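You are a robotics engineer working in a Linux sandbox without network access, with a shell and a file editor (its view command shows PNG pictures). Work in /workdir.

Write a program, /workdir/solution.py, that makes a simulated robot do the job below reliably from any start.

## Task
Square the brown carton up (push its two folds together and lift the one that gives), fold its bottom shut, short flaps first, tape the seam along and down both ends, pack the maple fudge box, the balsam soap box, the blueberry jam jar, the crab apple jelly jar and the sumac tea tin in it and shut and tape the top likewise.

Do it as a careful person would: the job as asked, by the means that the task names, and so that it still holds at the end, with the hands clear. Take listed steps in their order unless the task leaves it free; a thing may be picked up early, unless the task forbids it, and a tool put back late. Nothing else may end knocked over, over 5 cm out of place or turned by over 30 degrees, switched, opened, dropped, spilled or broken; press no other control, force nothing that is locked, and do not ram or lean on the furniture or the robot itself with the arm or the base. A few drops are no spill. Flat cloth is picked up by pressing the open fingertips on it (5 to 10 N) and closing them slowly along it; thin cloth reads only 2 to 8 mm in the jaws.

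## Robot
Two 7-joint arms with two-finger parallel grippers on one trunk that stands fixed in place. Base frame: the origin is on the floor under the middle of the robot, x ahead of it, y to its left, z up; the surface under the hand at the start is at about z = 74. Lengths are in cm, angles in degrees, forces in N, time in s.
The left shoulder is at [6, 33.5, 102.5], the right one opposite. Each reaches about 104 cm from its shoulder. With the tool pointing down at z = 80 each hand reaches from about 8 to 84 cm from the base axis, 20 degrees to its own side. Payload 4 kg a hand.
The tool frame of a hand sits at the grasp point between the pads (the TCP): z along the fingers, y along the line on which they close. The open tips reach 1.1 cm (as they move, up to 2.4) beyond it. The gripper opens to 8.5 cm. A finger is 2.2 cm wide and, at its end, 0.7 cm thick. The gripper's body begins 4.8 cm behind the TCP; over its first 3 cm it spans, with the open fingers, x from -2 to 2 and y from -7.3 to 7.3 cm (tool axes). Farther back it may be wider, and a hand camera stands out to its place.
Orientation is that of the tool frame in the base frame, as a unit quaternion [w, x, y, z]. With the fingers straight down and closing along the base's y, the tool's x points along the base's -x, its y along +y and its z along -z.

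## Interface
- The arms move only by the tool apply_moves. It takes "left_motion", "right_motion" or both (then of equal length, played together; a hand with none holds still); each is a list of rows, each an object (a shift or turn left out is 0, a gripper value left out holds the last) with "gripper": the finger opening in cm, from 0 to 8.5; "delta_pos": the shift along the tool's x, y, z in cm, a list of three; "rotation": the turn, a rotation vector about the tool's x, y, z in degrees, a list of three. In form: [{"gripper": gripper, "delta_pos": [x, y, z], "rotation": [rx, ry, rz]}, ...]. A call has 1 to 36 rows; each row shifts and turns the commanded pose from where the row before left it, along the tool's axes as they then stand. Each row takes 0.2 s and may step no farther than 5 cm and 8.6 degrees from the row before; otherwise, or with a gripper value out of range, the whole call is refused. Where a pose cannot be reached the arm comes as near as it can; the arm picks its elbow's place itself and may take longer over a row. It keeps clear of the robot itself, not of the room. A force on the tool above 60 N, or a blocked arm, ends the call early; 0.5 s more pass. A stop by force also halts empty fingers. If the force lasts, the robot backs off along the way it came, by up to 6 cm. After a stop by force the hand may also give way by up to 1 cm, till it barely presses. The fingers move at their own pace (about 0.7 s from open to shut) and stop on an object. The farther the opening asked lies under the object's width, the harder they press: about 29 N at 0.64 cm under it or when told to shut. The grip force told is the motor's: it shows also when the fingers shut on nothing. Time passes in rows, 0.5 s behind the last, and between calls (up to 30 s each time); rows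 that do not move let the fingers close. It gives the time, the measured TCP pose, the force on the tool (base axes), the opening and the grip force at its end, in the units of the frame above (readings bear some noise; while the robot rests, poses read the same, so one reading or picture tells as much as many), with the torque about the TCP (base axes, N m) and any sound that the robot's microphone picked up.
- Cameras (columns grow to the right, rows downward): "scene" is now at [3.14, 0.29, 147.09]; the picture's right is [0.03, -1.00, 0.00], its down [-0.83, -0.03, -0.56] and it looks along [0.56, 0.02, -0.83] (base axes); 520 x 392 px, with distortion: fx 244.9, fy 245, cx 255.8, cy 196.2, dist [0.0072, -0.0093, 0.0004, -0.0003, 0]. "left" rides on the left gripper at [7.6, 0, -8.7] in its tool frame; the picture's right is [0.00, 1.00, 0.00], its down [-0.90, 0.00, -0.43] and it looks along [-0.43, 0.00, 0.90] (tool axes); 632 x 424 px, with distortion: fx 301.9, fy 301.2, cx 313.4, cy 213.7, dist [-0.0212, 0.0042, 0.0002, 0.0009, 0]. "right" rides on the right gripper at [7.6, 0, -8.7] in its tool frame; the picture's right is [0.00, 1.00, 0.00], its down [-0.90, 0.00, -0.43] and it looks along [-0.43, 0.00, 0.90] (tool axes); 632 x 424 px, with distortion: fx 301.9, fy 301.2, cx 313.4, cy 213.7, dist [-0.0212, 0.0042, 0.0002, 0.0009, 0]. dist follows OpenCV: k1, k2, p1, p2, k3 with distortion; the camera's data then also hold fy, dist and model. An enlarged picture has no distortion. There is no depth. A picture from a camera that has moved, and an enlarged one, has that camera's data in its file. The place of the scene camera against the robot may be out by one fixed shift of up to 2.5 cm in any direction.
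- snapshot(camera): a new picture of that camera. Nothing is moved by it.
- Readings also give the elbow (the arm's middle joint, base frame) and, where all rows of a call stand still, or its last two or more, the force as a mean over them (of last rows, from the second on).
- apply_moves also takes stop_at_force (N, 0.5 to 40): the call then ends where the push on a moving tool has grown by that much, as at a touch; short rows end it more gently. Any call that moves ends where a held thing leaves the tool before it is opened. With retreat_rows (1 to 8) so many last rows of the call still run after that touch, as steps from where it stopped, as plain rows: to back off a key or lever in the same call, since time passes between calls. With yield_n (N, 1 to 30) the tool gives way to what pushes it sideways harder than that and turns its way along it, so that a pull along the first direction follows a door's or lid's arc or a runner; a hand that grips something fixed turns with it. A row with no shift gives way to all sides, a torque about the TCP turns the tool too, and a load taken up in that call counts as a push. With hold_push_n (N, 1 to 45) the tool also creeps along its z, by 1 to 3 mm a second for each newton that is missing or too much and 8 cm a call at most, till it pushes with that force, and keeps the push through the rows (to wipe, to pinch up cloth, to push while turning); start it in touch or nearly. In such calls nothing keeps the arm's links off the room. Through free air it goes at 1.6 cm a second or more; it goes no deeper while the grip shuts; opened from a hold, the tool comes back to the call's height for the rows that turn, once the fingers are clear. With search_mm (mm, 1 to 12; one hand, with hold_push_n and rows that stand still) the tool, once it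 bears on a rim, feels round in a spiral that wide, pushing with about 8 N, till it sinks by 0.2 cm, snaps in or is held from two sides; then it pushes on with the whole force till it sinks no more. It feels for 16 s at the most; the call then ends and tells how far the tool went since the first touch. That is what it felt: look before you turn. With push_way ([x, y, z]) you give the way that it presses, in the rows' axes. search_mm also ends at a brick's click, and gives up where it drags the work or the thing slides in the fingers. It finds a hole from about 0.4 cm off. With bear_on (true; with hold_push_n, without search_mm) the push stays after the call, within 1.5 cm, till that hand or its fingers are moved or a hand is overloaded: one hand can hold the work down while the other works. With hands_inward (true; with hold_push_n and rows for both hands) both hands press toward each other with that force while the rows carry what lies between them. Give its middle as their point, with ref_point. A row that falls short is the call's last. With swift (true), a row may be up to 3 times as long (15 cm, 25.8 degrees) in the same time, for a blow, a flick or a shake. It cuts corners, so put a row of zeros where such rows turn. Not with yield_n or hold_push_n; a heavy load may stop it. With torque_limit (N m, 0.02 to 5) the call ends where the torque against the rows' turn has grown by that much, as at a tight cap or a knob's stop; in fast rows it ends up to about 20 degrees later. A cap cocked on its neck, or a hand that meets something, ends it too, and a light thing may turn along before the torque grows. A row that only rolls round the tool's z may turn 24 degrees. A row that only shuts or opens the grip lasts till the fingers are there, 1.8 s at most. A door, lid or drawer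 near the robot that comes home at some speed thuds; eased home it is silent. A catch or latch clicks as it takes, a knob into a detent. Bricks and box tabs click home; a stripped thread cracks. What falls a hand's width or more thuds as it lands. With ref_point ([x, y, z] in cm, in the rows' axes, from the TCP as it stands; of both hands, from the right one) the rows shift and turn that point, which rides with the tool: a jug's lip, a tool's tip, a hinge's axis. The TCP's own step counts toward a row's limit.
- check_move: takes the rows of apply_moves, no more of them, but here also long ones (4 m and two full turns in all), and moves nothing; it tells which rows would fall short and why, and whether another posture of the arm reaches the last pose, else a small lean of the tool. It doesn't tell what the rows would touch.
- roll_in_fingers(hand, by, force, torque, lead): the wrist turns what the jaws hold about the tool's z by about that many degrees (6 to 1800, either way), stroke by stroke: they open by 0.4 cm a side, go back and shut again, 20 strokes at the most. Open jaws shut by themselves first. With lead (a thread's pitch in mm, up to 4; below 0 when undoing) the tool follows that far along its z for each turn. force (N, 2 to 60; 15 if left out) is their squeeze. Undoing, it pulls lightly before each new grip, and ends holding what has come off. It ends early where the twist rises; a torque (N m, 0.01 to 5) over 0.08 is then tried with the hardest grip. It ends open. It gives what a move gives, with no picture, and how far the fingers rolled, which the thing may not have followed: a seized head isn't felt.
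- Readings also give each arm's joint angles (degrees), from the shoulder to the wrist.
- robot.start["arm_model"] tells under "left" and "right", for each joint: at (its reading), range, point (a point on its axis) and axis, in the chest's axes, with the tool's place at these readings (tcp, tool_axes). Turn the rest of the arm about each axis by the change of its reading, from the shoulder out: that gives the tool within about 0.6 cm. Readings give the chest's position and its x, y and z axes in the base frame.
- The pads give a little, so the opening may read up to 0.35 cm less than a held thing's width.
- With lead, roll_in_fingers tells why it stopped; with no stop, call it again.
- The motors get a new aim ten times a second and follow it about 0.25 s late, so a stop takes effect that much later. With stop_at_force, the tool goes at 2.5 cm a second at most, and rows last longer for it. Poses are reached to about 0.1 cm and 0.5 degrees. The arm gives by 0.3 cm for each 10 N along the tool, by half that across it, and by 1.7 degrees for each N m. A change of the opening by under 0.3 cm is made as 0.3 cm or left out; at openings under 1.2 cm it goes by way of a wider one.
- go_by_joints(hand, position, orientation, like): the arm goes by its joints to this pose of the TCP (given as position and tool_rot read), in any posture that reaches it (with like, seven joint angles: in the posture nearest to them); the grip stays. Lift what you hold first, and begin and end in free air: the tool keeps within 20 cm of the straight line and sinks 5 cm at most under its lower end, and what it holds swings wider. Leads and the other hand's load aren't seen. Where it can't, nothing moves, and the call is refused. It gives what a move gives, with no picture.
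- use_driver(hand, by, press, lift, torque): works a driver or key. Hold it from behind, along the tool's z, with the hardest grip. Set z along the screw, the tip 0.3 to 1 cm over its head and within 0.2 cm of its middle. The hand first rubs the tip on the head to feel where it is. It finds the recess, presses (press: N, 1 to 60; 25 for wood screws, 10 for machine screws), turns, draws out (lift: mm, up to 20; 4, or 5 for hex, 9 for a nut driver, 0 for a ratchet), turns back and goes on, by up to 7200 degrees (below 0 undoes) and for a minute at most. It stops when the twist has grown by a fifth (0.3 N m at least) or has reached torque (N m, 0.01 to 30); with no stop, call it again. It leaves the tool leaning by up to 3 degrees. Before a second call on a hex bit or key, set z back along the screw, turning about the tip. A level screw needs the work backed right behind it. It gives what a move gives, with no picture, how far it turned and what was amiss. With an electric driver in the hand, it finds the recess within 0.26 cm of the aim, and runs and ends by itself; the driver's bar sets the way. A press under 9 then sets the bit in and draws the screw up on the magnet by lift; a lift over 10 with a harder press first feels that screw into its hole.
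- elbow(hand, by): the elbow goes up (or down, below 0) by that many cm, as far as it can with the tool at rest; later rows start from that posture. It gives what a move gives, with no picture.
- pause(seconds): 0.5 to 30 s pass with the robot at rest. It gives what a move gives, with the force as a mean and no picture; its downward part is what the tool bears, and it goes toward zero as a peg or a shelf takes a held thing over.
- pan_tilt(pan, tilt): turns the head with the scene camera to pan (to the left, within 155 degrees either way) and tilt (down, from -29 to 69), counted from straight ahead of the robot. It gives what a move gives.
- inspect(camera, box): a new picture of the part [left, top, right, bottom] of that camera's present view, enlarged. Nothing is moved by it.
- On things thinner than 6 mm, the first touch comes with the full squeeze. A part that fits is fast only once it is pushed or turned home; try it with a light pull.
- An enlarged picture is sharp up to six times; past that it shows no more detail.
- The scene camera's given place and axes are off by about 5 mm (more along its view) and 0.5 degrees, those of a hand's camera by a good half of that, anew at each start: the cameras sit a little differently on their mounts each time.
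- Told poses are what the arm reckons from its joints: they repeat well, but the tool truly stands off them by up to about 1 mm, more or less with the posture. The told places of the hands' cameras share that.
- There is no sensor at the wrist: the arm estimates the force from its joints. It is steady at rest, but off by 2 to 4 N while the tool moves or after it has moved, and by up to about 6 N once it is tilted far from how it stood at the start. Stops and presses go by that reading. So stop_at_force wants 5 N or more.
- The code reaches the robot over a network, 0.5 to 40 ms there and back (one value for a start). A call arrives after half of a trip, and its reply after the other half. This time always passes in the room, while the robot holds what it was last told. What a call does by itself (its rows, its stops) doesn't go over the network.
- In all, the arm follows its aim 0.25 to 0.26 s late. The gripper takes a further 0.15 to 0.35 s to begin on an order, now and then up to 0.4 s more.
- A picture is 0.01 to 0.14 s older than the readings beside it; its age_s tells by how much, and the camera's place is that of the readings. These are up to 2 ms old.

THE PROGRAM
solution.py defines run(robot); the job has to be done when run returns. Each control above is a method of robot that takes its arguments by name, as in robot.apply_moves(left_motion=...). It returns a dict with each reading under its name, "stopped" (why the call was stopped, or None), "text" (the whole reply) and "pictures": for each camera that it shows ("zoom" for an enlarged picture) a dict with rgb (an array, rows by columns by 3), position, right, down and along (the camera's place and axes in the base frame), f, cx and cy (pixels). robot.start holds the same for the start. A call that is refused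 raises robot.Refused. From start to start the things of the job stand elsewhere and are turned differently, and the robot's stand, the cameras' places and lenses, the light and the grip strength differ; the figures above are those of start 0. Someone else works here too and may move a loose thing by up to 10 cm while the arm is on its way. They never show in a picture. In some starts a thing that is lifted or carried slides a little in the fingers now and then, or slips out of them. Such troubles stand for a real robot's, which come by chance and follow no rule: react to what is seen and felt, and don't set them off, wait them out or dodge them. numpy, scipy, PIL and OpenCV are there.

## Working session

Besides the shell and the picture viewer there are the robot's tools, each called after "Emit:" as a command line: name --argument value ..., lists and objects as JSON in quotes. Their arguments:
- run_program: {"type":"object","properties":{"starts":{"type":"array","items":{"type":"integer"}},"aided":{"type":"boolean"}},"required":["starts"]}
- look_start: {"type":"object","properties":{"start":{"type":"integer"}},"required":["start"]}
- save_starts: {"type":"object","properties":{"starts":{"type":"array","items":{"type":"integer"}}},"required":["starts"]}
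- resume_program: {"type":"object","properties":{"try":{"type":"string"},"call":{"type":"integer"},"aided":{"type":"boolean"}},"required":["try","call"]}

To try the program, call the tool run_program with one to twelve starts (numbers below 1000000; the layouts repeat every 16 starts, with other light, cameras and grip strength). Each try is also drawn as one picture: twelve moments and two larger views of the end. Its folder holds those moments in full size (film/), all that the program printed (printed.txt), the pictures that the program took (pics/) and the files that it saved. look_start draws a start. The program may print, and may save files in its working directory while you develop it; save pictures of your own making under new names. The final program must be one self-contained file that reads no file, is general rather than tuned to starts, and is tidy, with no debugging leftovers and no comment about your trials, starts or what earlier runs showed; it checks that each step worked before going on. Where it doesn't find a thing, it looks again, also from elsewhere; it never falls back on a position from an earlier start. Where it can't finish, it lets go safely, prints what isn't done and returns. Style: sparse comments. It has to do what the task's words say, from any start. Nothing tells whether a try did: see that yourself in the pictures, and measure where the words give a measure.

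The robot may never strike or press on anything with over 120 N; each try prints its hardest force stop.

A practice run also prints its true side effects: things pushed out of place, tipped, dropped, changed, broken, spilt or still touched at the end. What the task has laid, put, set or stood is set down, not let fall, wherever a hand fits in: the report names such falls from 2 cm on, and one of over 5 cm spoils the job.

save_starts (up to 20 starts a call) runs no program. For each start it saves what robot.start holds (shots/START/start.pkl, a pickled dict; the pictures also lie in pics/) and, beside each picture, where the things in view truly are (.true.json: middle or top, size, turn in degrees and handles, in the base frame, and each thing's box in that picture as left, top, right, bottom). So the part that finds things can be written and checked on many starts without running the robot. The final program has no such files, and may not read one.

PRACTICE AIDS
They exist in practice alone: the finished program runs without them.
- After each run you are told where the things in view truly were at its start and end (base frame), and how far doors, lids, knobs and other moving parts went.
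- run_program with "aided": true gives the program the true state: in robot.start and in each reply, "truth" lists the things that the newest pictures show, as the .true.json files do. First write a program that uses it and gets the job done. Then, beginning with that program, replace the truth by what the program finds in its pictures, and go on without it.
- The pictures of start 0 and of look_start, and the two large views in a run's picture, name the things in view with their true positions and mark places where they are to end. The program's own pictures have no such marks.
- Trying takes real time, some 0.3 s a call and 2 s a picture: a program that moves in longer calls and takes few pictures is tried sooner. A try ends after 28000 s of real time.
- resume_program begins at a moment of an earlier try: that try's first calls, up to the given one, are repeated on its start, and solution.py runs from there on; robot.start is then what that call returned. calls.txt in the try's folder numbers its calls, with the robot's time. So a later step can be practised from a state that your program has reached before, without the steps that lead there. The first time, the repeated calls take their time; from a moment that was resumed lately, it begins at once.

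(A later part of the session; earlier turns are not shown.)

```bash
cd /workdir && cat src/c_eyes.py
```

```text
def prism(outline, low, high):
    return A([[x, y, z] for x, y in outline for z in (low, high)])


def oblong(half_s, half_l, s=0.0):
    return [(s + a * half_s, b * half_l) for a in (-1, 1) for b in (-1, 1)]


def circle(radius, centre=(0, 0)):
    return [(centre[0] + radius * cosd(a), centre[1] + radius * sind(a)) for a in range(0, 360, 12)]


def over(value, level, width):
    return np.clip((value - level) / width + 0.5, 0, 1)


# A shape is its tint, the corners of its convex parts of that tint, and further outlines that show as edges.
def good_shape(name, on_card=False):
    length, width, height = GOODS[name]
    tint = ('cream', 'green', 'purple', 'red', 'other')[list(GOODS).index(name)]
    if 'jar' in name:
        return tint, [prism(circle(2.1), height - 1.3, height)], []
    if 'tin' in name and on_card:
        return 'grey', [prism(circle(2.2), height, height)], []
    base = circle(width / 2) if length == width else oblong(length / 2, width / 2)
    body, top = prism(base, 0, height), prism(base, height, height)
    return (tint, [top], [body]) if tint == 'cream' else (tint, [body], [top])


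def carton_shape(half_s, half_l, low, high, shear, lying):
    """Folded card springs back, so the carton is never quite square."""
    skew = np.outer(UP, Y) if lying else np.outer(Y, X)
    corners = prism(oblong(half_s - 0.23, half_l - 0.15), low, high)
    return 'card', [corners + corners @ skew * sind(shear)], []


FLAT_SHAPE = 'card', [A([[s, l, z] for s in (-13.5, 13.5) for l, z in (
    (20.2, 0), (20.2, 0.75), (3.5, 1.4), (-3.5, 0), (-20.2, 0.65), (-20.2, 1.4))])], []
GUN_SHAPE = 'red', [prism(oblong(6.35, 1.05), -1.2, 1.2), prism(circle(3.55, GUN_HUB), 2.4, 2.4)], []
LEAFLET_SHAPE = 'other', [A([[s, l, z] for l in (-21, 21) for s, z in ((0, 0), (19.3, 26.5))])], []


class View:
    """A picture with its camera; colours are taken relative to the grey of the table."""

    def __init__(self, picture, shift=0.0, turn=0.0):
        self.position = rot(UP, turn) @ picture['position'] + shift
        self.axes = rot(UP, turn) @ np.column_stack([picture['right'], picture['down'], picture['along']])
        self.focal = A([picture['f'], picture.get('fy', picture['f'])])
        self.centre = A([picture['cx'], picture['cy']])
        self.dist = picture.get('dist', np.zeros(5))
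        logs = np.log(cv2.GaussianBlur(picture['rgb'].astype(np.float32), (0, 0), 0.8) + 8)
        self.size = A(logs.shape[1::-1])
        table = self.project(A([[[x, y, TABLE] for x in range(35, 67)] for y in range(-75, 37)]))
        pixels = self.sample(logs, table)[self.shows(table)]
        grey = pixels[(np.ptp(pixels, axis=1) < 0.32) & (np.abs(pixels.mean(axis=1) - 4.85) < 0.7)]
        self.tone = logs - (np.median(grey, axis=0) if len(grey) > 50 else np.float32(5))
        r, g, b = self.tone.transpose(2, 0, 1)
        bright, warm, green = (r + g + b) / 3, r - b, g - (r + b) / 2
        lit = over(logs.max(axis=2), 3.9, 0.3)
        self.tints = {'card': lit * over(warm, 0.3, 0.3) * over(green, -0.15, 0.1),
                      'red': lit * over(-green, 0.1, 0.12) * over(warm, 0.17, 0.14) * over(r - g - 2.5 * (g - b), 0, 0.2),
                      'purple': lit * over(-green, 0.14, 0.16) * over(-warm - 0.3 * green, -0.05, 0.1),
                      'green': lit * over(green, 0.08, 0.1) * over(g - r, 0.02, 0.06),
                      'cream': over(bright + warm, 0.22, 0.2) * over(-np.hypot(warm, 2 * green), -0.4, 0.1),
                      'grey': over(-warm, -0.25, 0.2) * over(bright, -0.8, 0.3),
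                      'other': np.maximum(over(np.hypot(warm, 2 * green), 0.14, 0.14), over(bright, 0.17, 0.15)),
                      'table': (np.hypot(warm, 2 * green) < 0.12) * over(-np.abs(bright), -0.3, 0.1)}

    def project(self, p):
        d = (p - self.position) @ self.axes
        x, y = np.moveaxis(d[..., :2] / np.maximum(d[..., 2:], 1), -1, 0)
        k1, k2, p1, p2, _ = self.dist
        rr = np.minimum(x * x + y * y, 3)
        k = 1 + rr * (k1 + rr * k2)
        bent = x * k + 2 * p1 * x * y + p2 * (rr + 2 * x * x), y * k + 2 * p2 * x * y + p1 * (rr + 2 * y * y)
        return (np.stack(bent, axis=-1) * self.focal + self.centre).astype(np.float32)

    def shows(self, pixels):
        return np.all((pixels > 2) & (pixels < self.size - 3), axis=-1)

    def sample(self, image, pixels):
        return cv2.remap(image, pixels.astype(np.float32), None, cv2.INTER_LINEAR, borderMode=cv2.BORDER_REPLICATE)

    def outline(self, corners, spot, count):
        """Points on the outline of a convex part as seen from here, and its outward normals in the picture."""
        pixels = self.project(spot.c + corners @ rot(UP, spot.yaw).T)
        ring = cv2.convexHull(pixels, returnPoints=False)[:, 0]
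        sides = pixels[np.roll(ring, -1)] - pixels[ring]
        ends = np.r_[0, np.cumsum(norm(sides))]
        marks = (np.arange(count) + 0.5) / count * ends[-1]
        side = np.searchsorted(ends, marks) - 1
        part = (marks - ends[side]) / norm(sides)[side]
        points = corners[ring[side]] + (corners[np.roll(ring, -1)[side]] - corners[ring[side]]) * part[:, None]
        return points, unit(sides[side])[:, ::-1] * [1, -1]

    def match(self, shape, spot, shifts, turn, blur):
        """How well the shape's outline parts its tint from the rest, for the spot turned and shifted; up to 1."""
        tint, parts, edges = shape
        spot = Spot(spot.c, spot.yaw + turn)
        apart = max(1.6, blur * self.focal[0] / norm(spot.c - self.position))
        score = 0
        for i, corners in enumerate(parts + edges):
            points, normals = self.outline(corners, spot, 120 if tint == 'card' else 48)
            pixels = self.project(spot.c + points @ rot(UP, spot.yaw).T + shifts[:, None])
            inner, outer = pixels - normals * apart, pixels + normals * apart
            step = norm(self.sample(self.tone, inner) - self.sample(self.tone, outer))
            step = step / (step + 0.25)
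            if i < len(parts):
                inner, outer = self.sample(self.tints[tint], inner), self.sample(self.tints[tint], outer)
                step = 0.7 * (inner - outer) + 0.5 * step * np.maximum(inner, 0.3)
            score = score + (step * self.shows(pixels)).mean(axis=-1) * (1 if i < len(parts) else 0.5)
        return score / (len(parts) + 0.5 * len(edges))


def fit(views, shape, seeds, reach, swing, allowed=None, depth=0.0):
    """The spot within reach and swing of a seed where the shape matches best, and its score.

    With depth, the shape may also move that far along the line of sight.
    """
    size = max(np.ptp(np.vstack(shape[1]), axis=0)[:2]) / 2
    first = min(max(1.0, size / 8), max(reach, 0.5) / 2)

    def search(spot, step, n, turns, deep):
        ray = unit(spot.c - views[0].position)
        grid = np.arange(-n, n + 1) * step
        shifts = A([[x, y, 0] for x in grid for y in grid])[:, None] + np.outer(np.unique([-deep, 0, deep]), ray)
        shifts = shifts.reshape(-1, 3)
        scores = A([sum(view.match(shape, spot, shifts, turn, 0.75 * step) for view in views) for turn in turns])
        if allowed:
            scores = scores - 9 * ~allowed(spot.c + shifts)
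        i, k = np.unravel_index(np.argmax(scores), scores.shape)
        return scores[i, k], Spot(spot.c + shifts[k], spot.yaw + turns[i])

    turn = min(swing, np.degrees(1.2 * first / size))
    turns = np.arange(-np.ceil(swing / turn), np.ceil(swing / turn) + 1) * turn if swing else [0]
    coarse = sorted((search(seed, first, int(np.ceil(reach / first)), turns, 0) for seed in seeds), key=lambda f: -f[0])
    fine = []
    for _, spot in coarse[:5]:
        for scale in 0.65 ** np.arange(1, 10):
            turns = np.unique(np.arange(-2, 3) * turn * scale)
            score, spot = search(spot, first * scale, 2, turns, depth * scale)
        fine.append((spot, score))
    return max(fine, key=lambda f: f[1])


def tiles(xs, ys, z=TABLE, yaw=0):
    return [Spot([x, y, z], yaw) for x in xs for y in ys]


def border(views, inward, nearest, farthest, span):
    """The table's border that faces against the yaw inward, as a spot on it whose s points onto the table."""
    depths = np.arange(nearest - 3, farthest + 3, 0.5)
    found = []
    for turn in range(-6, 7):
        line = Spot([0, 0, TABLE], inward + turn)
        grid = line.c + depths[:, None, None] * line.s + np.arange(*span)[:, None] * line.l
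        table = np.max([view.sample(view.tints['table'].astype(np.float32), pixels) * view.shows(pixels)
                        for view in views for pixels in [view.project(grid)]], axis=0).mean(axis=1)
        rise = np.convolve(table, [1, 2, 2, 2, 0, -2, -2, -2, -1], 'valid')
        found.append((rise.max(), Spot(line.at(depths[rise.argmax() + 4]), line.yaw)))
    return max(found, key=lambda f: f[0])[1]


class Eyes:
    """Finds things by their shapes. What it cannot find, it gives as None."""

    def __init__(self, robot, hands):
        self.robot, self.hands = robot, hands
        self.shift = {camera: np.zeros(3) for camera in HANDS + ('scene',)}
        self.turn, self.pan = 0.0, None

    def face(self, pan):
        if pan != self.pan:
            self.pan = pan
            self.robot.pan_tilt(pan=pan, tilt=57)
            self.wide()

    def seek(self, look, what):
        """Looks again with the head turned where the first look fails."""
        for pan in (-5, 12, -22):
            self.face(pan)
            found = look()
            if found:
                break
        self.face(-5)
        if not found:
            raise Miss(what + ' is not to be seen')
        return found

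    def from_hand(self, hand):
        return View(self.robot.snapshot(camera=hand)['pictures'][hand], self.hands.pose(hand)[1] @ self.shift[hand])

    def wide(self):
        self.picture = self.robot.snapshot(camera='scene')['pictures']['scene']
        return View(self.picture, self.shift['scene'], self.turn)

    def close_up(self, spot, half_s, half_l, top):
        view = View(self.picture, self.shift['scene'], self.turn)
        corners = at_height(spot.c, 0) + prism(oblong(half_s, half_l), TABLE, top) @ rot(UP, spot.yaw).T
        pixels = view.project(corners)
        low = np.clip(pixels.min(axis=0), 0, view.size - 60)
        high = np.clip(pixels.max(axis=0), low + 60, view.size)
        reply = self.robot.inspect(camera='scene', box=[int(v) for v in (*low, *high)])
        return View(reply['pictures']['zoom'], self.shift['scene'], self.turn)

    @staticmethod
    def sure(found, least=0.35):
        return found[0] if found[1] > least else None

    def flat_from_above(self, depth=0.0):
        spot, _ = fit([self.wide()], FLAT_SHAPE, tiles(range(30, 71, 12), range(-40, 9, 12)), 6, 35)
        return self.sure(fit([self.close_up(spot, 18, 25, TABLE)], FLAT_SHAPE, [spot], 1.5, 2, depth=depth))

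    def measure_hand_camera(self, hand, flat):
        """Rolling the hand by half a turn reverses what its camera is off by. Gives the carton's true place."""
        hands = self.hands
        side = flat.l * SIDE[hand]
        options = []
        for lean in (5, 20, 35):
            z = -UP * cosd(lean) - side * sind(lean)
            for way in (1, -1):
                for end in (1, -1):
                    R = tool(z, end * flat.s)
                    poses = [(flat.c + S @ [3, 0, -29], S) for a in range(0, 181, 20) for S in [R @ rot(UP, way * a)]]
                    room = min((hands.from_blocks(p + HAND_BALLS[:, :3] @ R.T) - HAND_BALLS[:, 3]).min() for p, R in poses)
                    options.append((hands.cost(hand, poses) + lean / 20 + max(0, 3 - room), poses))
        poses = min(options, key=lambda option: option[0])[1]
        hands.travel(hand, poses, gap=8.5)
        self.shift[hand] = np.zeros(3)
        rows, seen = [], []
        for i in range(2):
            if i:
                hands.go(**{hand: poses[1:]}, turn=8.5)
            seen.append(self.sure(fit([self.from_hand(hand)], FLAT_SHAPE, [flat], 4, 4, depth=0.8), 0.3))
            rows.append(np.column_stack([X, Y, -hands.pose(hand)[1]]))
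        hands.park(hand)
        if None in seen:
            return None
        x, y, *shift = np.linalg.lstsq(np.vstack(rows), np.hstack([s.c - UP * TABLE for s in seen]), rcond=None)[0]
        self.shift[hand] = A(shift)
        return Spot([x, y, TABLE], (seen[0].yaw + seen[1].yaw) / 2)

    def measure_cameras(self):
        """All the cameras sit a little off their told places. The flat carton shows by how much."""
        self.shift['scene'], self.turn = np.zeros(3), 0.0
        before = self.flat_from_above(2.2)
        if not before:
            return None
        left, right = (self.measure_hand_camera(h, Spot(at_height(before.c, TABLE), before.yaw)) for h in HANDS)
        after = self.flat_from_above(2.2)
        if not (left and right and after and after.near(before, 0.5, 1) and left.near(right, 0.7, 2)):
            return None
        flat, seen = left.toward(right, 0.5), before.toward(after, 0.5)
        self.turn = flat.yaw - seen.yaw
        self.shift['scene'] = flat.c - rot(UP, self.turn) @ seen.c
        return flat

    def leaflet(self):
        return self.sure(fit([self.wide()], LEAFLET_SHAPE, tiles(range(58, 95, 12), range(-40, 21, 12)), 6, 25), 0.3)

    def borders(self, things):
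        views = [self.wide(), self.from_hand('left')]
        x, y = A([spot.c[:2] for spot in things]).T
        return border(views, 0, 10, x.min(), (-40, 35)), border(views, -90, -75, -y.max(), (20, 70))

    def goods(self, names):
        """What the head does not see, the left hand looks for from above."""
        found = dict.fromkeys(names)
        for place in (None, (40, 25), (55, 5), (35, 0)):
            missing = sorted((name for name in names if not found[name]), key=lambda name: 'tin' in name)
            if missing and place:
                self.hands.travel('left', [(A([*place, 106.0]), leaning(-X, 0))], gap=8.5)
            if missing:
                view = self.from_hand('left') if place else self.close_up(Spot([46, 15, TABLE], 0), 32, 32, TABLE + 6)
            for name in missing:
                found[name] = self.find_good(view, name, tiles(range(20, 78, 10), range(-12, 50, 10)), 5, found)
        if not all(found.values()):
            raise Trouble('the %s is not to be seen' % next(name for name in names if not found[name]))
        return found

    def find_good(self, view, name, seeds, reach, others):
        def allowed(p):
            gaps = [norm((p - spot.c)[:, :2]) - 4.5 for other, spot in others.items() if spot and other != name]
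            return np.min(gaps + [self.hands.from_blocks(p)], axis=0) > 0

        return self.sure(fit([view], good_shape(name), seeds, reach, 90 * ('box' in name), allowed), 0.54)

    def good(self, name, goods):
        prior = goods[name]
        seeds = [Spot(prior.at(s, l), prior.yaw) for s in (-8, 0, 8) for l in (-8, 0, 8)]
        found = self.find_good(self.from_hand('left'), name, seeds, 4, goods)
        return found and Spot(found.c, prior.yaw + wrap(found.yaw - prior.yaw, 180))

    def in_carton(self, name, box, others):
        def allowed(p):
            gaps = [from_good(p, other, spot) - 1.5 for other, spot in others.items()]
            return np.min(gaps + [-1.5 - outside(p, box, LONG / 2, WIDE / 2)], axis=0) > 0

        seeds = [Spot(at_height(box.at(s, l), TABLE + 0.5), box.yaw) for s in (-7, 0, 7) for l in (-3.5, 3.5)]
        view = self.from_hand('left')
        return self.sure(fit([view], good_shape(name, True), seeds, 3.5, 90 * ('box' in name), allowed))

    def flat(self, prior):
        views = [self.from_hand(hand) for hand in HANDS]
        return self.sure(fit(views, FLAT_SHAPE, [prior], 3, 5), 0.6)

    def gun_from_above(self):
        seeds = tiles(range(16, 81, 10), range(-84, -10, 10), GUN_LEVEL)
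        return self.sure(fit([self.wide(), self.from_hand('right')], GUN_SHAPE, seeds, 5, 180), 0.6)

    def gun(self, prior):
        return self.sure(fit([self.from_hand('right')], GUN_SHAPE, [prior], 4, 12), 0.55)

    def carton(self, prior, half_s, half_l, top, lying=False):
        """The best match near the prior, and its score."""
        shapes = [carton_shape(half_s, half_l, TABLE - prior.c[2], top - prior.c[2], shear, lying)
                  for shear in range(-6, 7, 2)]
        spot, _ = fit([self.close_up(prior, half_s + 13, half_l + 13, top)], shapes[3], [prior], 12, 35)
        view = self.close_up(spot, half_s + 4, half_l + 4, top)
        spot, score = max((fit([view], shape, [spot], 1.5, 3, depth=1.5) for shape in shapes), key=lambda f: f[1])
        ray = spot.c - view.position
        return Spot(spot.c + ray * (prior.c[2] - spot.c[2]) / ray[2], spot.yaw), score

    def taped(self, box):
        """The head sees the seam and the near wall, the right hand the far wall."""
        def shows(view, line):
            tones = view.sample(view.tone, view.project(A([line + box.l * l for l in (-4.2, -1, 1, 4.2)])))
            steps = np.diff(tones, axis=0)[::2]
            return np.mean(norm(steps - 0.8 * steps.mean(axis=-1, keepdims=True)).min(axis=0) > 0.1) > 0.8

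        far, near = (A([box.at(end * HALF_LONG, 0, -down) for down in np.linspace(1, 4.5, 12)]) for end in (1, -1))
        seam = A([box.at(s, 0, CARD / 2) for s in range(-11, 12)])
        peek = box.at(HALF_LONG + 3, 0, 3.5), leaning(box.s, 0)
        view = self.close_up(box, HALF_LONG + 2, HALF_WIDE + 2, box.c[2])
        self.hands.travel('right', [shifted(peek, UP * 5), peek], gap=8.5)
        self.hands.go(right=peek)
        whole = shows(self.from_hand('right'), far) and shows(view, seam) and shows(view, near)
        self.hands.back_off('right')
        return whole

    def gun_in_hand(self):
        """The hub's shift in the gun's axes and its turn about the closing line, from the dark ring round it."""
        view, (p, R) = self.from_hand('right'), self.hands.pose('right')
        axes = R @ leaning(X, 0).T
        view.position, view.axes = (view.position - p) @ axes + GUN_GRASP - GUN_HUB, axes.T @ view.axes
        ring = A([[cosd(a), sind(a), 0] for a in range(0, 360, 4)])

        def pixels(slip, points):
            return view.project(slip[:3] + points @ rot(Y, slip[3]).T)

        def red_inside(slip):
            inner, outer = (pixels(slip, ring[None] * radius) for radius in (3.35, 3.85))
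            red = view.tints['red']
            return np.mean((view.sample(red, inner) - view.sample(red, outer)) * view.shows(outer))

        slip = max((A([x, 0, z, turn]) for x in np.arange(-1.5, 3.5, 0.25) for z in np.arange(-3.5, 2, 0.25)
                    for turn in (-10, 5, 20)), key=red_inside)
        dark = cv2.morphologyEx(view.tone.max(axis=2), cv2.MORPH_BLACKHAT, np.ones((19, 19), np.uint8))
        for span in (0.5, 0.3, 0.15):
            across = pixels(slip, ring[:, None] * np.linspace(3.6 - span, 3.6 + span, 61)[:, None])
            depth = view.sample(dark, across) * view.shows(across).all(axis=1)[:, None]
            seen = depth.max(axis=1) > 0.3
            if seen.sum() < 20:
                return None
            weight = np.maximum(depth - 0.6 * depth.max(axis=1, keepdims=True), 0)[seen, :, None]
            marks, points = (across[seen] * weight).sum(axis=1) / weight.sum(axis=1), ring[seen] * 3.6
            normals = unit(pixels(slip, points @ rot(UP, 1)) - pixels(slip, points))[:, ::-1] * [1, -1]

            def misses(slip):
                return np.r_[((pixels(slip, points) - marks) * normals).sum(axis=1), slip[1]]

            def slopes(slip):
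                return A([(misses(slip + d) - misses(slip)) / d.max() for d in np.diag([0.02, 0.02, 0.02, 0.3])]).T

            slip = least_squares(misses, slip, slopes, loss='soft_l1', x_scale=[1, 1, 1, 10]).x
        return slip * [1, 0, 1, 1] if np.median(np.abs(misses(slip))) < 1 else None
```

```bash
cd /workdir && sed -n 1,420p src/d_job.py
```

```text
def flap_axes(out, angle):
    """Along a flap of the wall that faces out, and its outer normal, when folded in by the angle."""
    return UP * cosd(angle) - out * sind(angle), out * cosd(angle) + UP * sind(angle)


class Body(namedtuple('Body', 'half depth below above rise upright')):
    """The carton between the hands: half its width and depth, its reach below and above the middle of its walls,
    the hands' height over that middle, and the roll at which it stands upright."""

    def corners(self, roll):
        return A([[s, 0, z] for s in (-self.depth, self.depth) for z in (-self.below, self.above)]) @ rot(Y, roll).T


class Job:
    def __init__(self, robot):
        self.hands = Hands(robot)
        self.eyes = Eyes(robot, self.hands)
        self.packed = {}
        self.gun_back = None

    def expect(self, holds, trouble, kind=Trouble):
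        if not holds:
            raise kind(trouble)

    def retry(self, step):
        for _ in range(4):
            try:
                return step()
            except Miss as miss:
                print('Once more: %s.' % miss)
                self.hands.back_off(*HANDS)
        return step()

    def expect_still(self, found, spot):
        self.expect(not found or found.near(spot, 2.2, 6), 'the carton has moved', Miss)

    def block(self, spot, half_s, half_l, top):
        self.hands.blocks['carton'] = at_height(spot.c, TABLE), rot(UP, spot.yaw), A([half_s, half_l, top - TABLE])

    def best(self, options):
        """Of options that map hands to paths, the one that the arms follow with the least strain."""
        costs = [sum(self.hands.cost(h, option[h]) for h in HANDS if h in option) + option.get('cost', 0)
                 for option in options]
        self.expect(np.isfinite(min(costs, default=np.inf)), 'the work is out of reach')
        return options[int(np.argmin(costs))]

    # The table

    def find_leaflet(self):
        self.leaflet = self.eyes.leaflet()
        if self.leaflet:
            axes = rot(UP, self.leaflet.yaw) @ rot(Y, 36)
            self.hands.blocks['leaflet'] = self.leaflet.at(-0.7) + axes[:, 2] * 16.4, axes, A([0.5, 21, 16.4])

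    def find_goods(self):
        self.hands.park('left')
        self.goods = self.eyes.goods(self.goods)

    def find_carton(self):
        eyes, top = self.eyes, self.box.c[2] + FLAP
        self.box = eyes.seek(lambda: eyes.sure(eyes.carton(self.box, HALF_LONG, HALF_WIDE, top), 0.42), 'the carton')
        self.block(self.box, HALF_LONG, HALF_WIDE, top)
        return self.box

    def survey(self):
        eyes = self.eyes
        self.hands.park(*HANDS)
        eyes.face(-5)
        self.find_leaflet()
        self.flat = eyes.seek(eyes.measure_cameras, 'the flat carton')
        self.block(self.flat, TALL / 2 + FLAP, (LONG + WIDE) / 2, TABLE + 1.3)
        self.find_leaflet()
        self.gun = eyes.seek(eyes.gun_from_above, 'the tape gun')
        self.goods = eyes.goods(GOODS)
        self.borders = eyes.borders([self.flat, *self.goods.values()])
        self.edge = self.borders[0].at(l=-12)[0]
        # The tape gun's whole way is in reach only along this line of places.
        nearest = np.clip(self.edge + 15.5, 40, 51)
        for x in np.linspace(max(47, nearest), nearest, 15):
            self.work = Spot([x, -10 + 0.95 * (49 - x), TABLE], 19.5 + 1.5 * (49 - x))
            if self.behind(Spot(at_height(self.work.c, ON_BOTTOM), self.work.yaw), np.clip(2 * (47 - x), 0, 10)) > 2:
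                break

    def shift_needed(self):
        """How far the flat carton has to go to the left for the right hand to fit in beside the tape gun."""
        corners = np.vstack([prism(circle(5.35, GUN_HUB), 0, 0), prism(oblong(6.4, 1.1), 0, 0), [GUN_ROLLER]])
        s, l, _ = self.flat.local(self.gun.c + corners @ rot(UP, self.gun.yaw).T).T
        return max(l[np.abs(s) < 7.5] + 26.5, default=0)

    def tube_spot(self):
        """Where the squared tube will lie: it is drawn into easy reach while it opens."""
        p = self.flat.at(l=8.5 - np.clip(self.flat.at(l=8.5)[1] + 20, 0, 15))
        p[0] = np.clip(p[0], 42, max(48, self.edge + 16))
        tube = Spot(p, self.flat.yaw - np.clip(self.flat.yaw, -14, 14))
        room = self.hands.from_blocks(A([tube.at(TALL / 2 + FLAP, l) for l in (-13, 13)]), 'leaflet').min()
        return Spot(tube.at(-np.clip(2.5 - room, 0, 6)), tube.yaw)

    def room_left(self, p):
        """How far points lie from all that the carton and the low fingers will sweep."""
        tube, work, ahead = self.tube_spot(), self.work, Spot(self.work.c, 0)
        flat = Spot(self.flat.at(l=max(0, self.shift_needed())), self.flat.yaw)
        gaps = [outside(p, Spot(flat.at(l=22), flat.yaw), 6.5, 3.5),
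                norm((p - tube.at(-12, 13))[..., :2]) - 9, norm((p - work.c)[..., :2]) - 17,
                outside(p, ahead, 18, HALF_LONG + 1.5), outside(p, Spot(ahead.at(2.5, 19.5), 0), 3, 4.5),
                outside(p, work, HALF_LONG, HALF_WIDE) - 7]
        gaps += [outside(p, tube.toward(end, t), 15, HALF_LONG + 1.5)
                 for end in (ahead, Spot(flat.at(l=7), flat.yaw)) for t in np.linspace(0, 1, 5)]
        return np.min(gaps, axis=0)

    def in_the_way(self, name):
        length, width, _ = GOODS[name]
        spot = self.goods[name]
        rim = [spot.at(s * length / 2, l * width / 2) for s in (-1, 1) for l in (-1, 1)]
        return self.room_left(A(rim)).min() if length > width else self.room_left(spot.c) - width / 2

    def free_place(self, name):
        length = GOODS[name][0]
        p = A([[x, y, TABLE] for x in np.arange(self.edge + 7, 72) for y in range(-5, 50)])
        gaps = [self.room_left(p) - 1.5 - 0.6 * length, outside(p, self.flat, 13.5, 20.5) - 2 - 0.6 * length,
                19 - np.abs(norm(p[:, :2] - [6, 33.5]) - 46)]
        gaps += [side.local(p)[:, 0] - 2.5 - 0.6 * length for side in self.borders]
        gaps += [from_good(p, other, spot) - 4.5 - length / 2 for other, spot in self.goods.items() if other != name]
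        if self.leaflet:
            gaps.append(outside(p, Spot(self.leaflet.at(10), self.leaflet.yaw), 10, 21) - 9)
        room = np.min(gaps, axis=0)
        self.expect(room.max() > -1.5, 'no free place for the ' + name)
        return p[np.argmin(norm(p - self.goods[name].c) + 30 * np.maximum(0, 0.5 - room))]

    def make_room(self):
        for _ in range(10):
            name = min(self.goods, key=self.in_the_way)
            if self.in_the_way(name) < 0:
                self.set_aside(name)
                continue
            self.find_goods()
            if min(map(self.in_the_way, self.goods)) > -0.7:
                return
        raise Trouble('the goods stay in the way')

    # The goods

    def grasp_height(self, name):
        return 3.4 if GOODS[name][2] > 5 else 2.65

    def grasps(self, name, lean):
        """Poses to take a good in, each with a cost for want of room round the fingers."""
        length, width, _ = GOODS[name]
        spot, half = self.goods[name], width / 2 + 1
        for turn in (0, 180) if length > width else range(0, 360, 30):
            p, R = at_height(spot.c, TABLE + self.grasp_height(name)), leaning(frame(spot.yaw + turn)[0], lean)
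            low = p + A([[x, side * y, z] for side in (-1, 1) for x, y, z in (
                (-1.1, half + 1, 1.5), (1.1, half + 1, 1.5), (-1.9, half + 3, -2.2), (1.9, half + 3, -2.2))]) @ R.T
            room = [np.maximum(from_good(low, other, at), low[:, 2] - TABLE - GOODS[other][2]).min()
                    for other, at in self.goods.items() if other != name]
            balls = A([p + UP * h + HAND_BALLS[:, :3] @ R.T for h in (0, 8)])
            room.append((self.hands.from_blocks(balls) - HAND_BALLS[:, 3]).min())
            yield (p, R), 3 * max(0, 1.5 - min(room)) ** 2

    def pick(self, name, lean, onward):
        """Takes a good. onward gives the ways on from a grasp; the one chosen is returned, or None after a miss."""
        hands, width = self.hands, GOODS[name][1]
        for _ in range(4):
            spot = self.goods[name]
            grasps = sorted(self.grasps(name, lean), key=lambda grasp: grasp[1] + 0.1 * grasp[0][1][0, 0])
            options = [{'left': [shifted(pose, UP * 17), pose] + way, 'cost': cost, 'way': k}
                       for pose, cost in grasps[:6] for k, way in enumerate(onward(pose))]
            plan = self.best(options)
            hands.travel('left', plan['left'], gap=8.5)
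            found = self.eyes.good(name, self.goods)
            if not found:
                return None
            self.goods[name] = found
            if found.near(spot, 3, 15):
                break
        else:
            return None
        pose = at_height(found.c, plan['left'][1][0][2]), rot(UP, found.yaw - spot.yaw) @ plan['left'][1][1]
        hands.go(left=shifted(pose, UP * 8), grip={'left': width + 2})
        if hands.move(left=pose, step=1.5, stop_at_force=12):
            hands.grip(left=width - 0.5)
            if hands.holds('left') and abs(hands.gap('left') - width) < 0.5:
                return onward(pose)[plan['way']]
        hands.grip(left=width + 2)
        hands.go(left=shifted(hands.aim['left'], UP * 10))
        return None

    def place(self, name, over, down):
        """Carries a good over and feels its way down. What cannot be set down there goes back to where it stood."""
        hands, (_, width, height) = self.hands, GOODS[name]
        start, there = hands.aim['left'], False
        if hands.move(left=over + down[:1], laden=True):
            # A good that has slid in the fingers touches down early.
            there = hands.feel_down('left', down[1:]) < min(5.4, height - 0.2) and hands.holds('left')
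            if there or not hands.holds('left'):
                hands.grip(left=width + 1)
            hands.move(left=[pose for pose in down[::-1] if pose[0][2] > hands.aim['left'][0][2] + 1] or down[0], step=2)
        if hands.holds('left'):
            level = max(hands.aim['left'][0][2] + 2, over[-1][0][2])
            hands.move(left=[(at_height(p, level), R) for p, R in (hands.aim['left'], start)], laden=True)
            hands.feel_down('left', [shifted(start, -UP * 0.4)])
            hands.grip(left=width + 1.5)
            hands.go(left=shifted(hands.aim['left'], UP * 10))
        return there

    def set_aside(self, name):
        def onward(pose):
            end = at_height(self.free_place(name), pose[0][2]), pose[1]
            return [[shifted(pose, UP * 9), shifted(end, UP * 9), shifted(end, UP * 5.5), shifted(end, -UP * 0.4)]]

        way = self.pick(name, 12, onward)
        if way and self.place(name, way[:2], way[2:]):
            self.hands.go(left=shifted(way[-1], UP * 11))
            self.goods[name] = Spot(at_height(way[-1][0], TABLE), self.goods[name].yaw)
        else:
            self.find_goods()

    def put_in(self, name, s, l, side, lean):
        """s and l are the place along and across the seam; the camera's side and the lean keep the hand inside."""
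        box = self.find_carton()
        if not box.near(self.work, 3, 8):
            box = self.retry(lambda: self.take_by_flap(lambda box: []))
            self.let_flap_go()
            self.hands.park('right')
        inward = frame(box.yaw + side)[0]
        floor = TABLE + CARD + (0.4 if abs(s) > 3 else 0)
        end, rim = at_height(box.at(s, l), floor + self.grasp_height(name)), ON_BOTTOM + FLAP - floor
        down = [(end + inward * shy + UP * height, leaning(inward, lean * part)) for shy, height, part in (
            (2, rim + 4, 0.2), (1.5, rim - 3, 0.5), (0, 8, 1), (0, -0.4, 1))]

        def onward(pose):
            high = at_height(pose[0], down[0][0][2]) - X * max(0, pose[0][0] - 60) * 0.5
            return [[shifted(pose, UP * 8), (high, pose[1])] + down]

        way = self.pick(name, lean, onward)
        if way:
            there = self.place(name, way[:2], down)
            if norm(self.hands.aim['left'][0] - down[0][0]) > 2:
                self.hands.travel('left', down[:1])
            self.hands.grip(left=8.5)
            found = self.eyes.in_carton(name, box, self.packed)
            if found or there:
                self.packed[name] = found or Spot(end, box.yaw)
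                del self.goods[name]
        self.hands.park('left')

    def pack(self):
        """The boxes go to the ends, where the short flaps dip in, and the tall things across the middle."""
        slots = ((-7.25, 0, 0, 12), (7.75, 0, 180, 12), (1.0, 0, 180, 12), (-1.0, -5.4, 90, 22), (-1.0, 5.4, -90, 22))
        for name, slot in zip(GOODS, slots):
            for _ in range(5):
                self.put_in(name, *slot)
                if name in self.packed:
                    break
                self.find_goods()
            self.expect(name in self.packed, 'the %s is not packed' % name)

    # Squaring the carton up

    def shift_flat(self, by):
        hands, flat = self.hands, self.flat
        down = touching(flat.at(z=1.1), UP, leaning(-flat.l, 10), 8.5)
        slid = shifted(down, flat.l * by - UP * 0.7)
        hands.travel('right', [shifted(down, UP * 12), down, slid], gap=8.5)
        hands.go(right=shifted(down, UP * 0.3), step=2)
        hands.bear('right', 10)
        hands.go(right=shifted(hands.aim['right'], flat.l * by), step=0.5, hold_push_n=10)
        hands.lift_off('right', 4)
        hands.park('right')
        self.flat = self.eyes.seek(self.eyes.flat_from_above, 'the flat carton')

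    def square(self):
        hands, gap = self.hands, 5.0

        def edge(p, out, lean):
            R = leaning(out, lean)
            return p - R[:, 2] * tip_reach(gap) + R[:, 0] * 1.1, R

        def fingers(angle, push, rise=0.0):
            """The fingertips' inner edges lie in the two folds, pushed together by a little more than fits."""
            flat, tube = self.flat, self.tube_spot()
            bottom = Spot(flat.at(l=8.5), flat.yaw).toward(tube, 1 - cosd(angle))
            lean = np.interp(angle, [50, 90], [9, 20])
            l = bottom.l
            left = bottom.at(0, 12 - push + np.interp(angle, [50, 90], [0, 0.4]), 0.42 + 2.2 * (sind(lean) - sind(9)))
            right = bottom.at(0, -12 - WIDE * cosd(angle) + push, 0.38 + WIDE * sind(angle) + rise)
            return {'left': edge(left, l, lean), 'right': edge(right, -l, np.interp(angle, [0, 60], [15, 20]))}

        def through(*stages):
            return {h: [stage[h] for stage in stages] for h in HANDS}

        def above(by):
            return {h: (p + (UP - X * np.clip(p[0] / 20 - 3, 0, 0.6) * (by > 5)) * by, R)
                    for h, (p, R) in fingers(2, -1).items()}

        def come():
            found = self.eyes.seek(self.eyes.flat_from_above, 'the flat carton')
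            if not found.near(self.flat, 1, 2):
                self.flat = found
                self.block(self.flat, TALL / 2 + FLAP, (LONG + WIDE) / 2, TABLE + 1.3)
                self.make_room()
            if self.shift_needed() > 0.5:
                self.shift_flat(self.shift_needed())
            plan = through(above(17), above(0), fingers(45, 0), fingers(90, 0))
            for hand in HANDS:
                hands.travel(hand, plan[hand], gap=8.5)
            found = self.eyes.flat(self.flat)
            self.expect(found and found.near(self.flat, 1.5, 4), 'the carton has moved', Miss)
            self.flat = found
            hands.go(**above(2.5), grip={h: gap for h in HANDS})
            self.expect(hands.move(**above(0), step=0.8, stop_at_force=10), 'a hand came down on the carton', Miss)
            self.expect_still(self.eyes.flat_from_above(), self.flat)

        self.retry(come)
        free = {h: hands.force(h) for h in HANDS}

        def pushing():
            return sum(SIDE[h] * (hands.force(h) - free[h]) @ self.flat.l for h in HANDS) / 2

        hands.go(**through(fingers(2, 0.3), fingers(2, 0.3, 1.5), fingers(2, 0.9, 1.5)), step=0.35)
        preload = [8, 15, 30, 60, 90], [0.9, 0.75, 0.4, 0.2, 0.15]
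        hands.go(**through(*(fingers(a, np.interp(a, *preload)) for a in range(10, 36, 5))), step=0.7)
        self.expect(1 < pushing() < 17, 'the carton does not open')
        hands.go(**through(*(fingers(a, np.interp(a, *preload)) for a in range(40, 91, 5))), step=1.2)
        tube = self.tube_spot()
        self.tube = Spot(tube.at(z=HALF_WIDE), tube.yaw)

    def lock(self):
        """Folds the left short flap of the bottom in, which keeps the tube square, while the right hand holds it."""
        hands, tube = self.hands, self.tube
        top = tube.c[2] + HALF_WIDE
        self.block(tube, TALL / 2 + FLAP, HALF_LONG, top)

        def on_top(l, side, height, gap):
            return touching(tube.at(0, l, HALF_WIDE + height), UP, leaning(side * tube.l, 20), gap)

        def press(hand, l, gap, newtons):
            hands.go(**{hand: [on_top(l, SIDE[hand], 2.5, gap), on_top(l, SIDE[hand], 0.3, gap)]}, step=2,
                     grip={hand: gap})
            height = hands.bear(hand, newtons) - on_top(l, SIDE[hand], 0, gap)[0][2]
            self.expect(abs(height) < 1, 'the carton is not squared')

        hands.go(right=shifted(hands.aim['right'], -UP * 0.5), step=0.3)
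        corner = hands.aim['right'][0][2]
        hands.move(right=hands.aim['right'], rest=5, hold_push_n=14, bear_on=True)
        hands.settle('right')
        self.expect(hands.pose('right')[0][2] > corner - 1.5, 'the carton slipped from the right hand')
        p, R = hands.aim['left']
        hands.go(left=[(p + tube.l * 2, R), (p + tube.l * 4 + UP * 19, R)], step=2.5)
        press('left', 10, 5, 10)
        p, R = hands.pose('right')
        hands.go(right=(p - R[:, 2] * 3, R), step=1)
        hands.settle('right')
        press('right', -1, 7, 17)
        hands.lift_off('left')
        hands.go(left=on_top(19, 1, 5, 5), grip={'left': 0})

        def finger(angle, heading):
            along = -tube.s * cosd(angle) - tube.l * sind(angle)
            n = tube.l * cosd(angle) - tube.s * sind(angle)
            w, pitch = np.interp(angle, [0, 120], heading), np.interp(angle, [0, 30, 90], [48, 45, 28])
            level = tube.s * sind(w) - tube.l * cosd(w)
            R = tool(level * cosd(pitch) - UP * sind(pitch), np.cross(level, UP))
            return touching(tube.at(-4.7, LONG / 2, -3.6) + along * 6.3 + n * CARD, n, R, 0)

        options = []
        for heading, last, cost in (((25, 60), 125, 0), ((10, 45), 112, 0.5), ((0, 35), 105, 1)):
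            fold = [finger(a, heading) for a in np.linspace(-12, last, 14)]
            near = shifted(fold[0], tube.l * 3 + UP * 4)
            options.append({'left': [shifted(near, tube.l * 2 + tube.s * 4 + UP * 13), near] + fold, 'cost': cost})
        path = self.best(options)['left']
        hands.travel('left', path)
        hands.go(left=path[1:], step=2, rest=3)
        hands.go(left=path[-2::-1], step=3)
        hands.lift_off('right', 4)

    # Turning the carton over between both hands

    def clamp(self, body, spot, roll, tilt, lift, apart):
        """Both hands on the walls that face left and right. They rock on their fingertips' edges as they tilt."""
        middle = at_height(spot.c, TABLE + lift - body.corners(roll)[:, 2].min())
        axes, poses = rot(UP, spot.yaw) @ rot(Y, roll), {}
        for hand in HANDS:
            n = Y * SIDE[hand]
            R = tool(-n * cosd(tilt) - UP * sind(tilt), n * sind(tilt) - UP * cosd(tilt))
            face = n * (body.half + apart) + UP * body.rise + np.sign(tilt) * 1.1 * (UP + R[:, 0])
            poses[hand] = middle + axes @ (face - R[:, 2] * tip_reach(6)), axes @ R
        return poses

    def roll_plan(self, body, start, done, roll, yaw, end_yaw, cost):
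        """Stages are the carton's spot and roll, the hands' tilt, the lift and the hands' distance from the walls."""
        def tilt(angle):
            return np.interp(abs(angle), [0, 60, 120, 180], [30, 0, 0, -30])

        middle, end = Spot([self.work.c[0], -11, TABLE], yaw), Spot(self.work.c, end_yaw)
        first, squeeze = 2 * tilt(done), -0.7
        stages = [(start, done, first, lift, apart) for lift, apart in ((10, 4), (0, 2.5), (0, squeeze))]
        stages += [(start.toward(middle, t), done, first * (1 - t / 2), 1.5, squeeze) for t in np.linspace(0, 1, 6)]
        stages += [(middle, a, tilt(a), 1.5, squeeze) for a in np.linspace(done, roll, abs(roll - done) // 10 + 1)[1:]]
        stages += [(middle.toward(end, t), roll, tilt(roll), 1.5, squeeze) for t in (0.33, 0.67, 1)]
        stages += [(end, roll, tilt(roll), lift, apart) for lift, apart in ((-0.05, squeeze), (0, 2), (4, 6))]
        poses = [self.clamp(body, *stage) for stage in stages]
        return {'stages': stages, 'cost': cost, **{h: [pose[h] for pose in poses] for h in HANDS}}

    def find_resting(self, body, spot, rolls):
        """The carton's spot and which of the rolls it rests at, or None."""
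        found = []
        for roll in rolls:
            s, _, z = body.corners(roll).T
            outline = np.ptp(s) / 2, body.half, TABLE + np.ptp(z)
            prior = Spot(at_height(spot.at(s.mean()), TABLE - z.min()), spot.yaw)
            hull, score = self.eyes.carton(prior, *outline, lying=(roll - body.upright) % 180 != 0)
            found.append((score, roll, hull, Spot(hull.at(-s.mean()), hull.yaw), outline))
        score, roll, hull, spot, outline = max(found, key=lambda f: f[0])
        if score < 0.38:
            return None
        self.block(hull, *outline)
        return spot, roll
```

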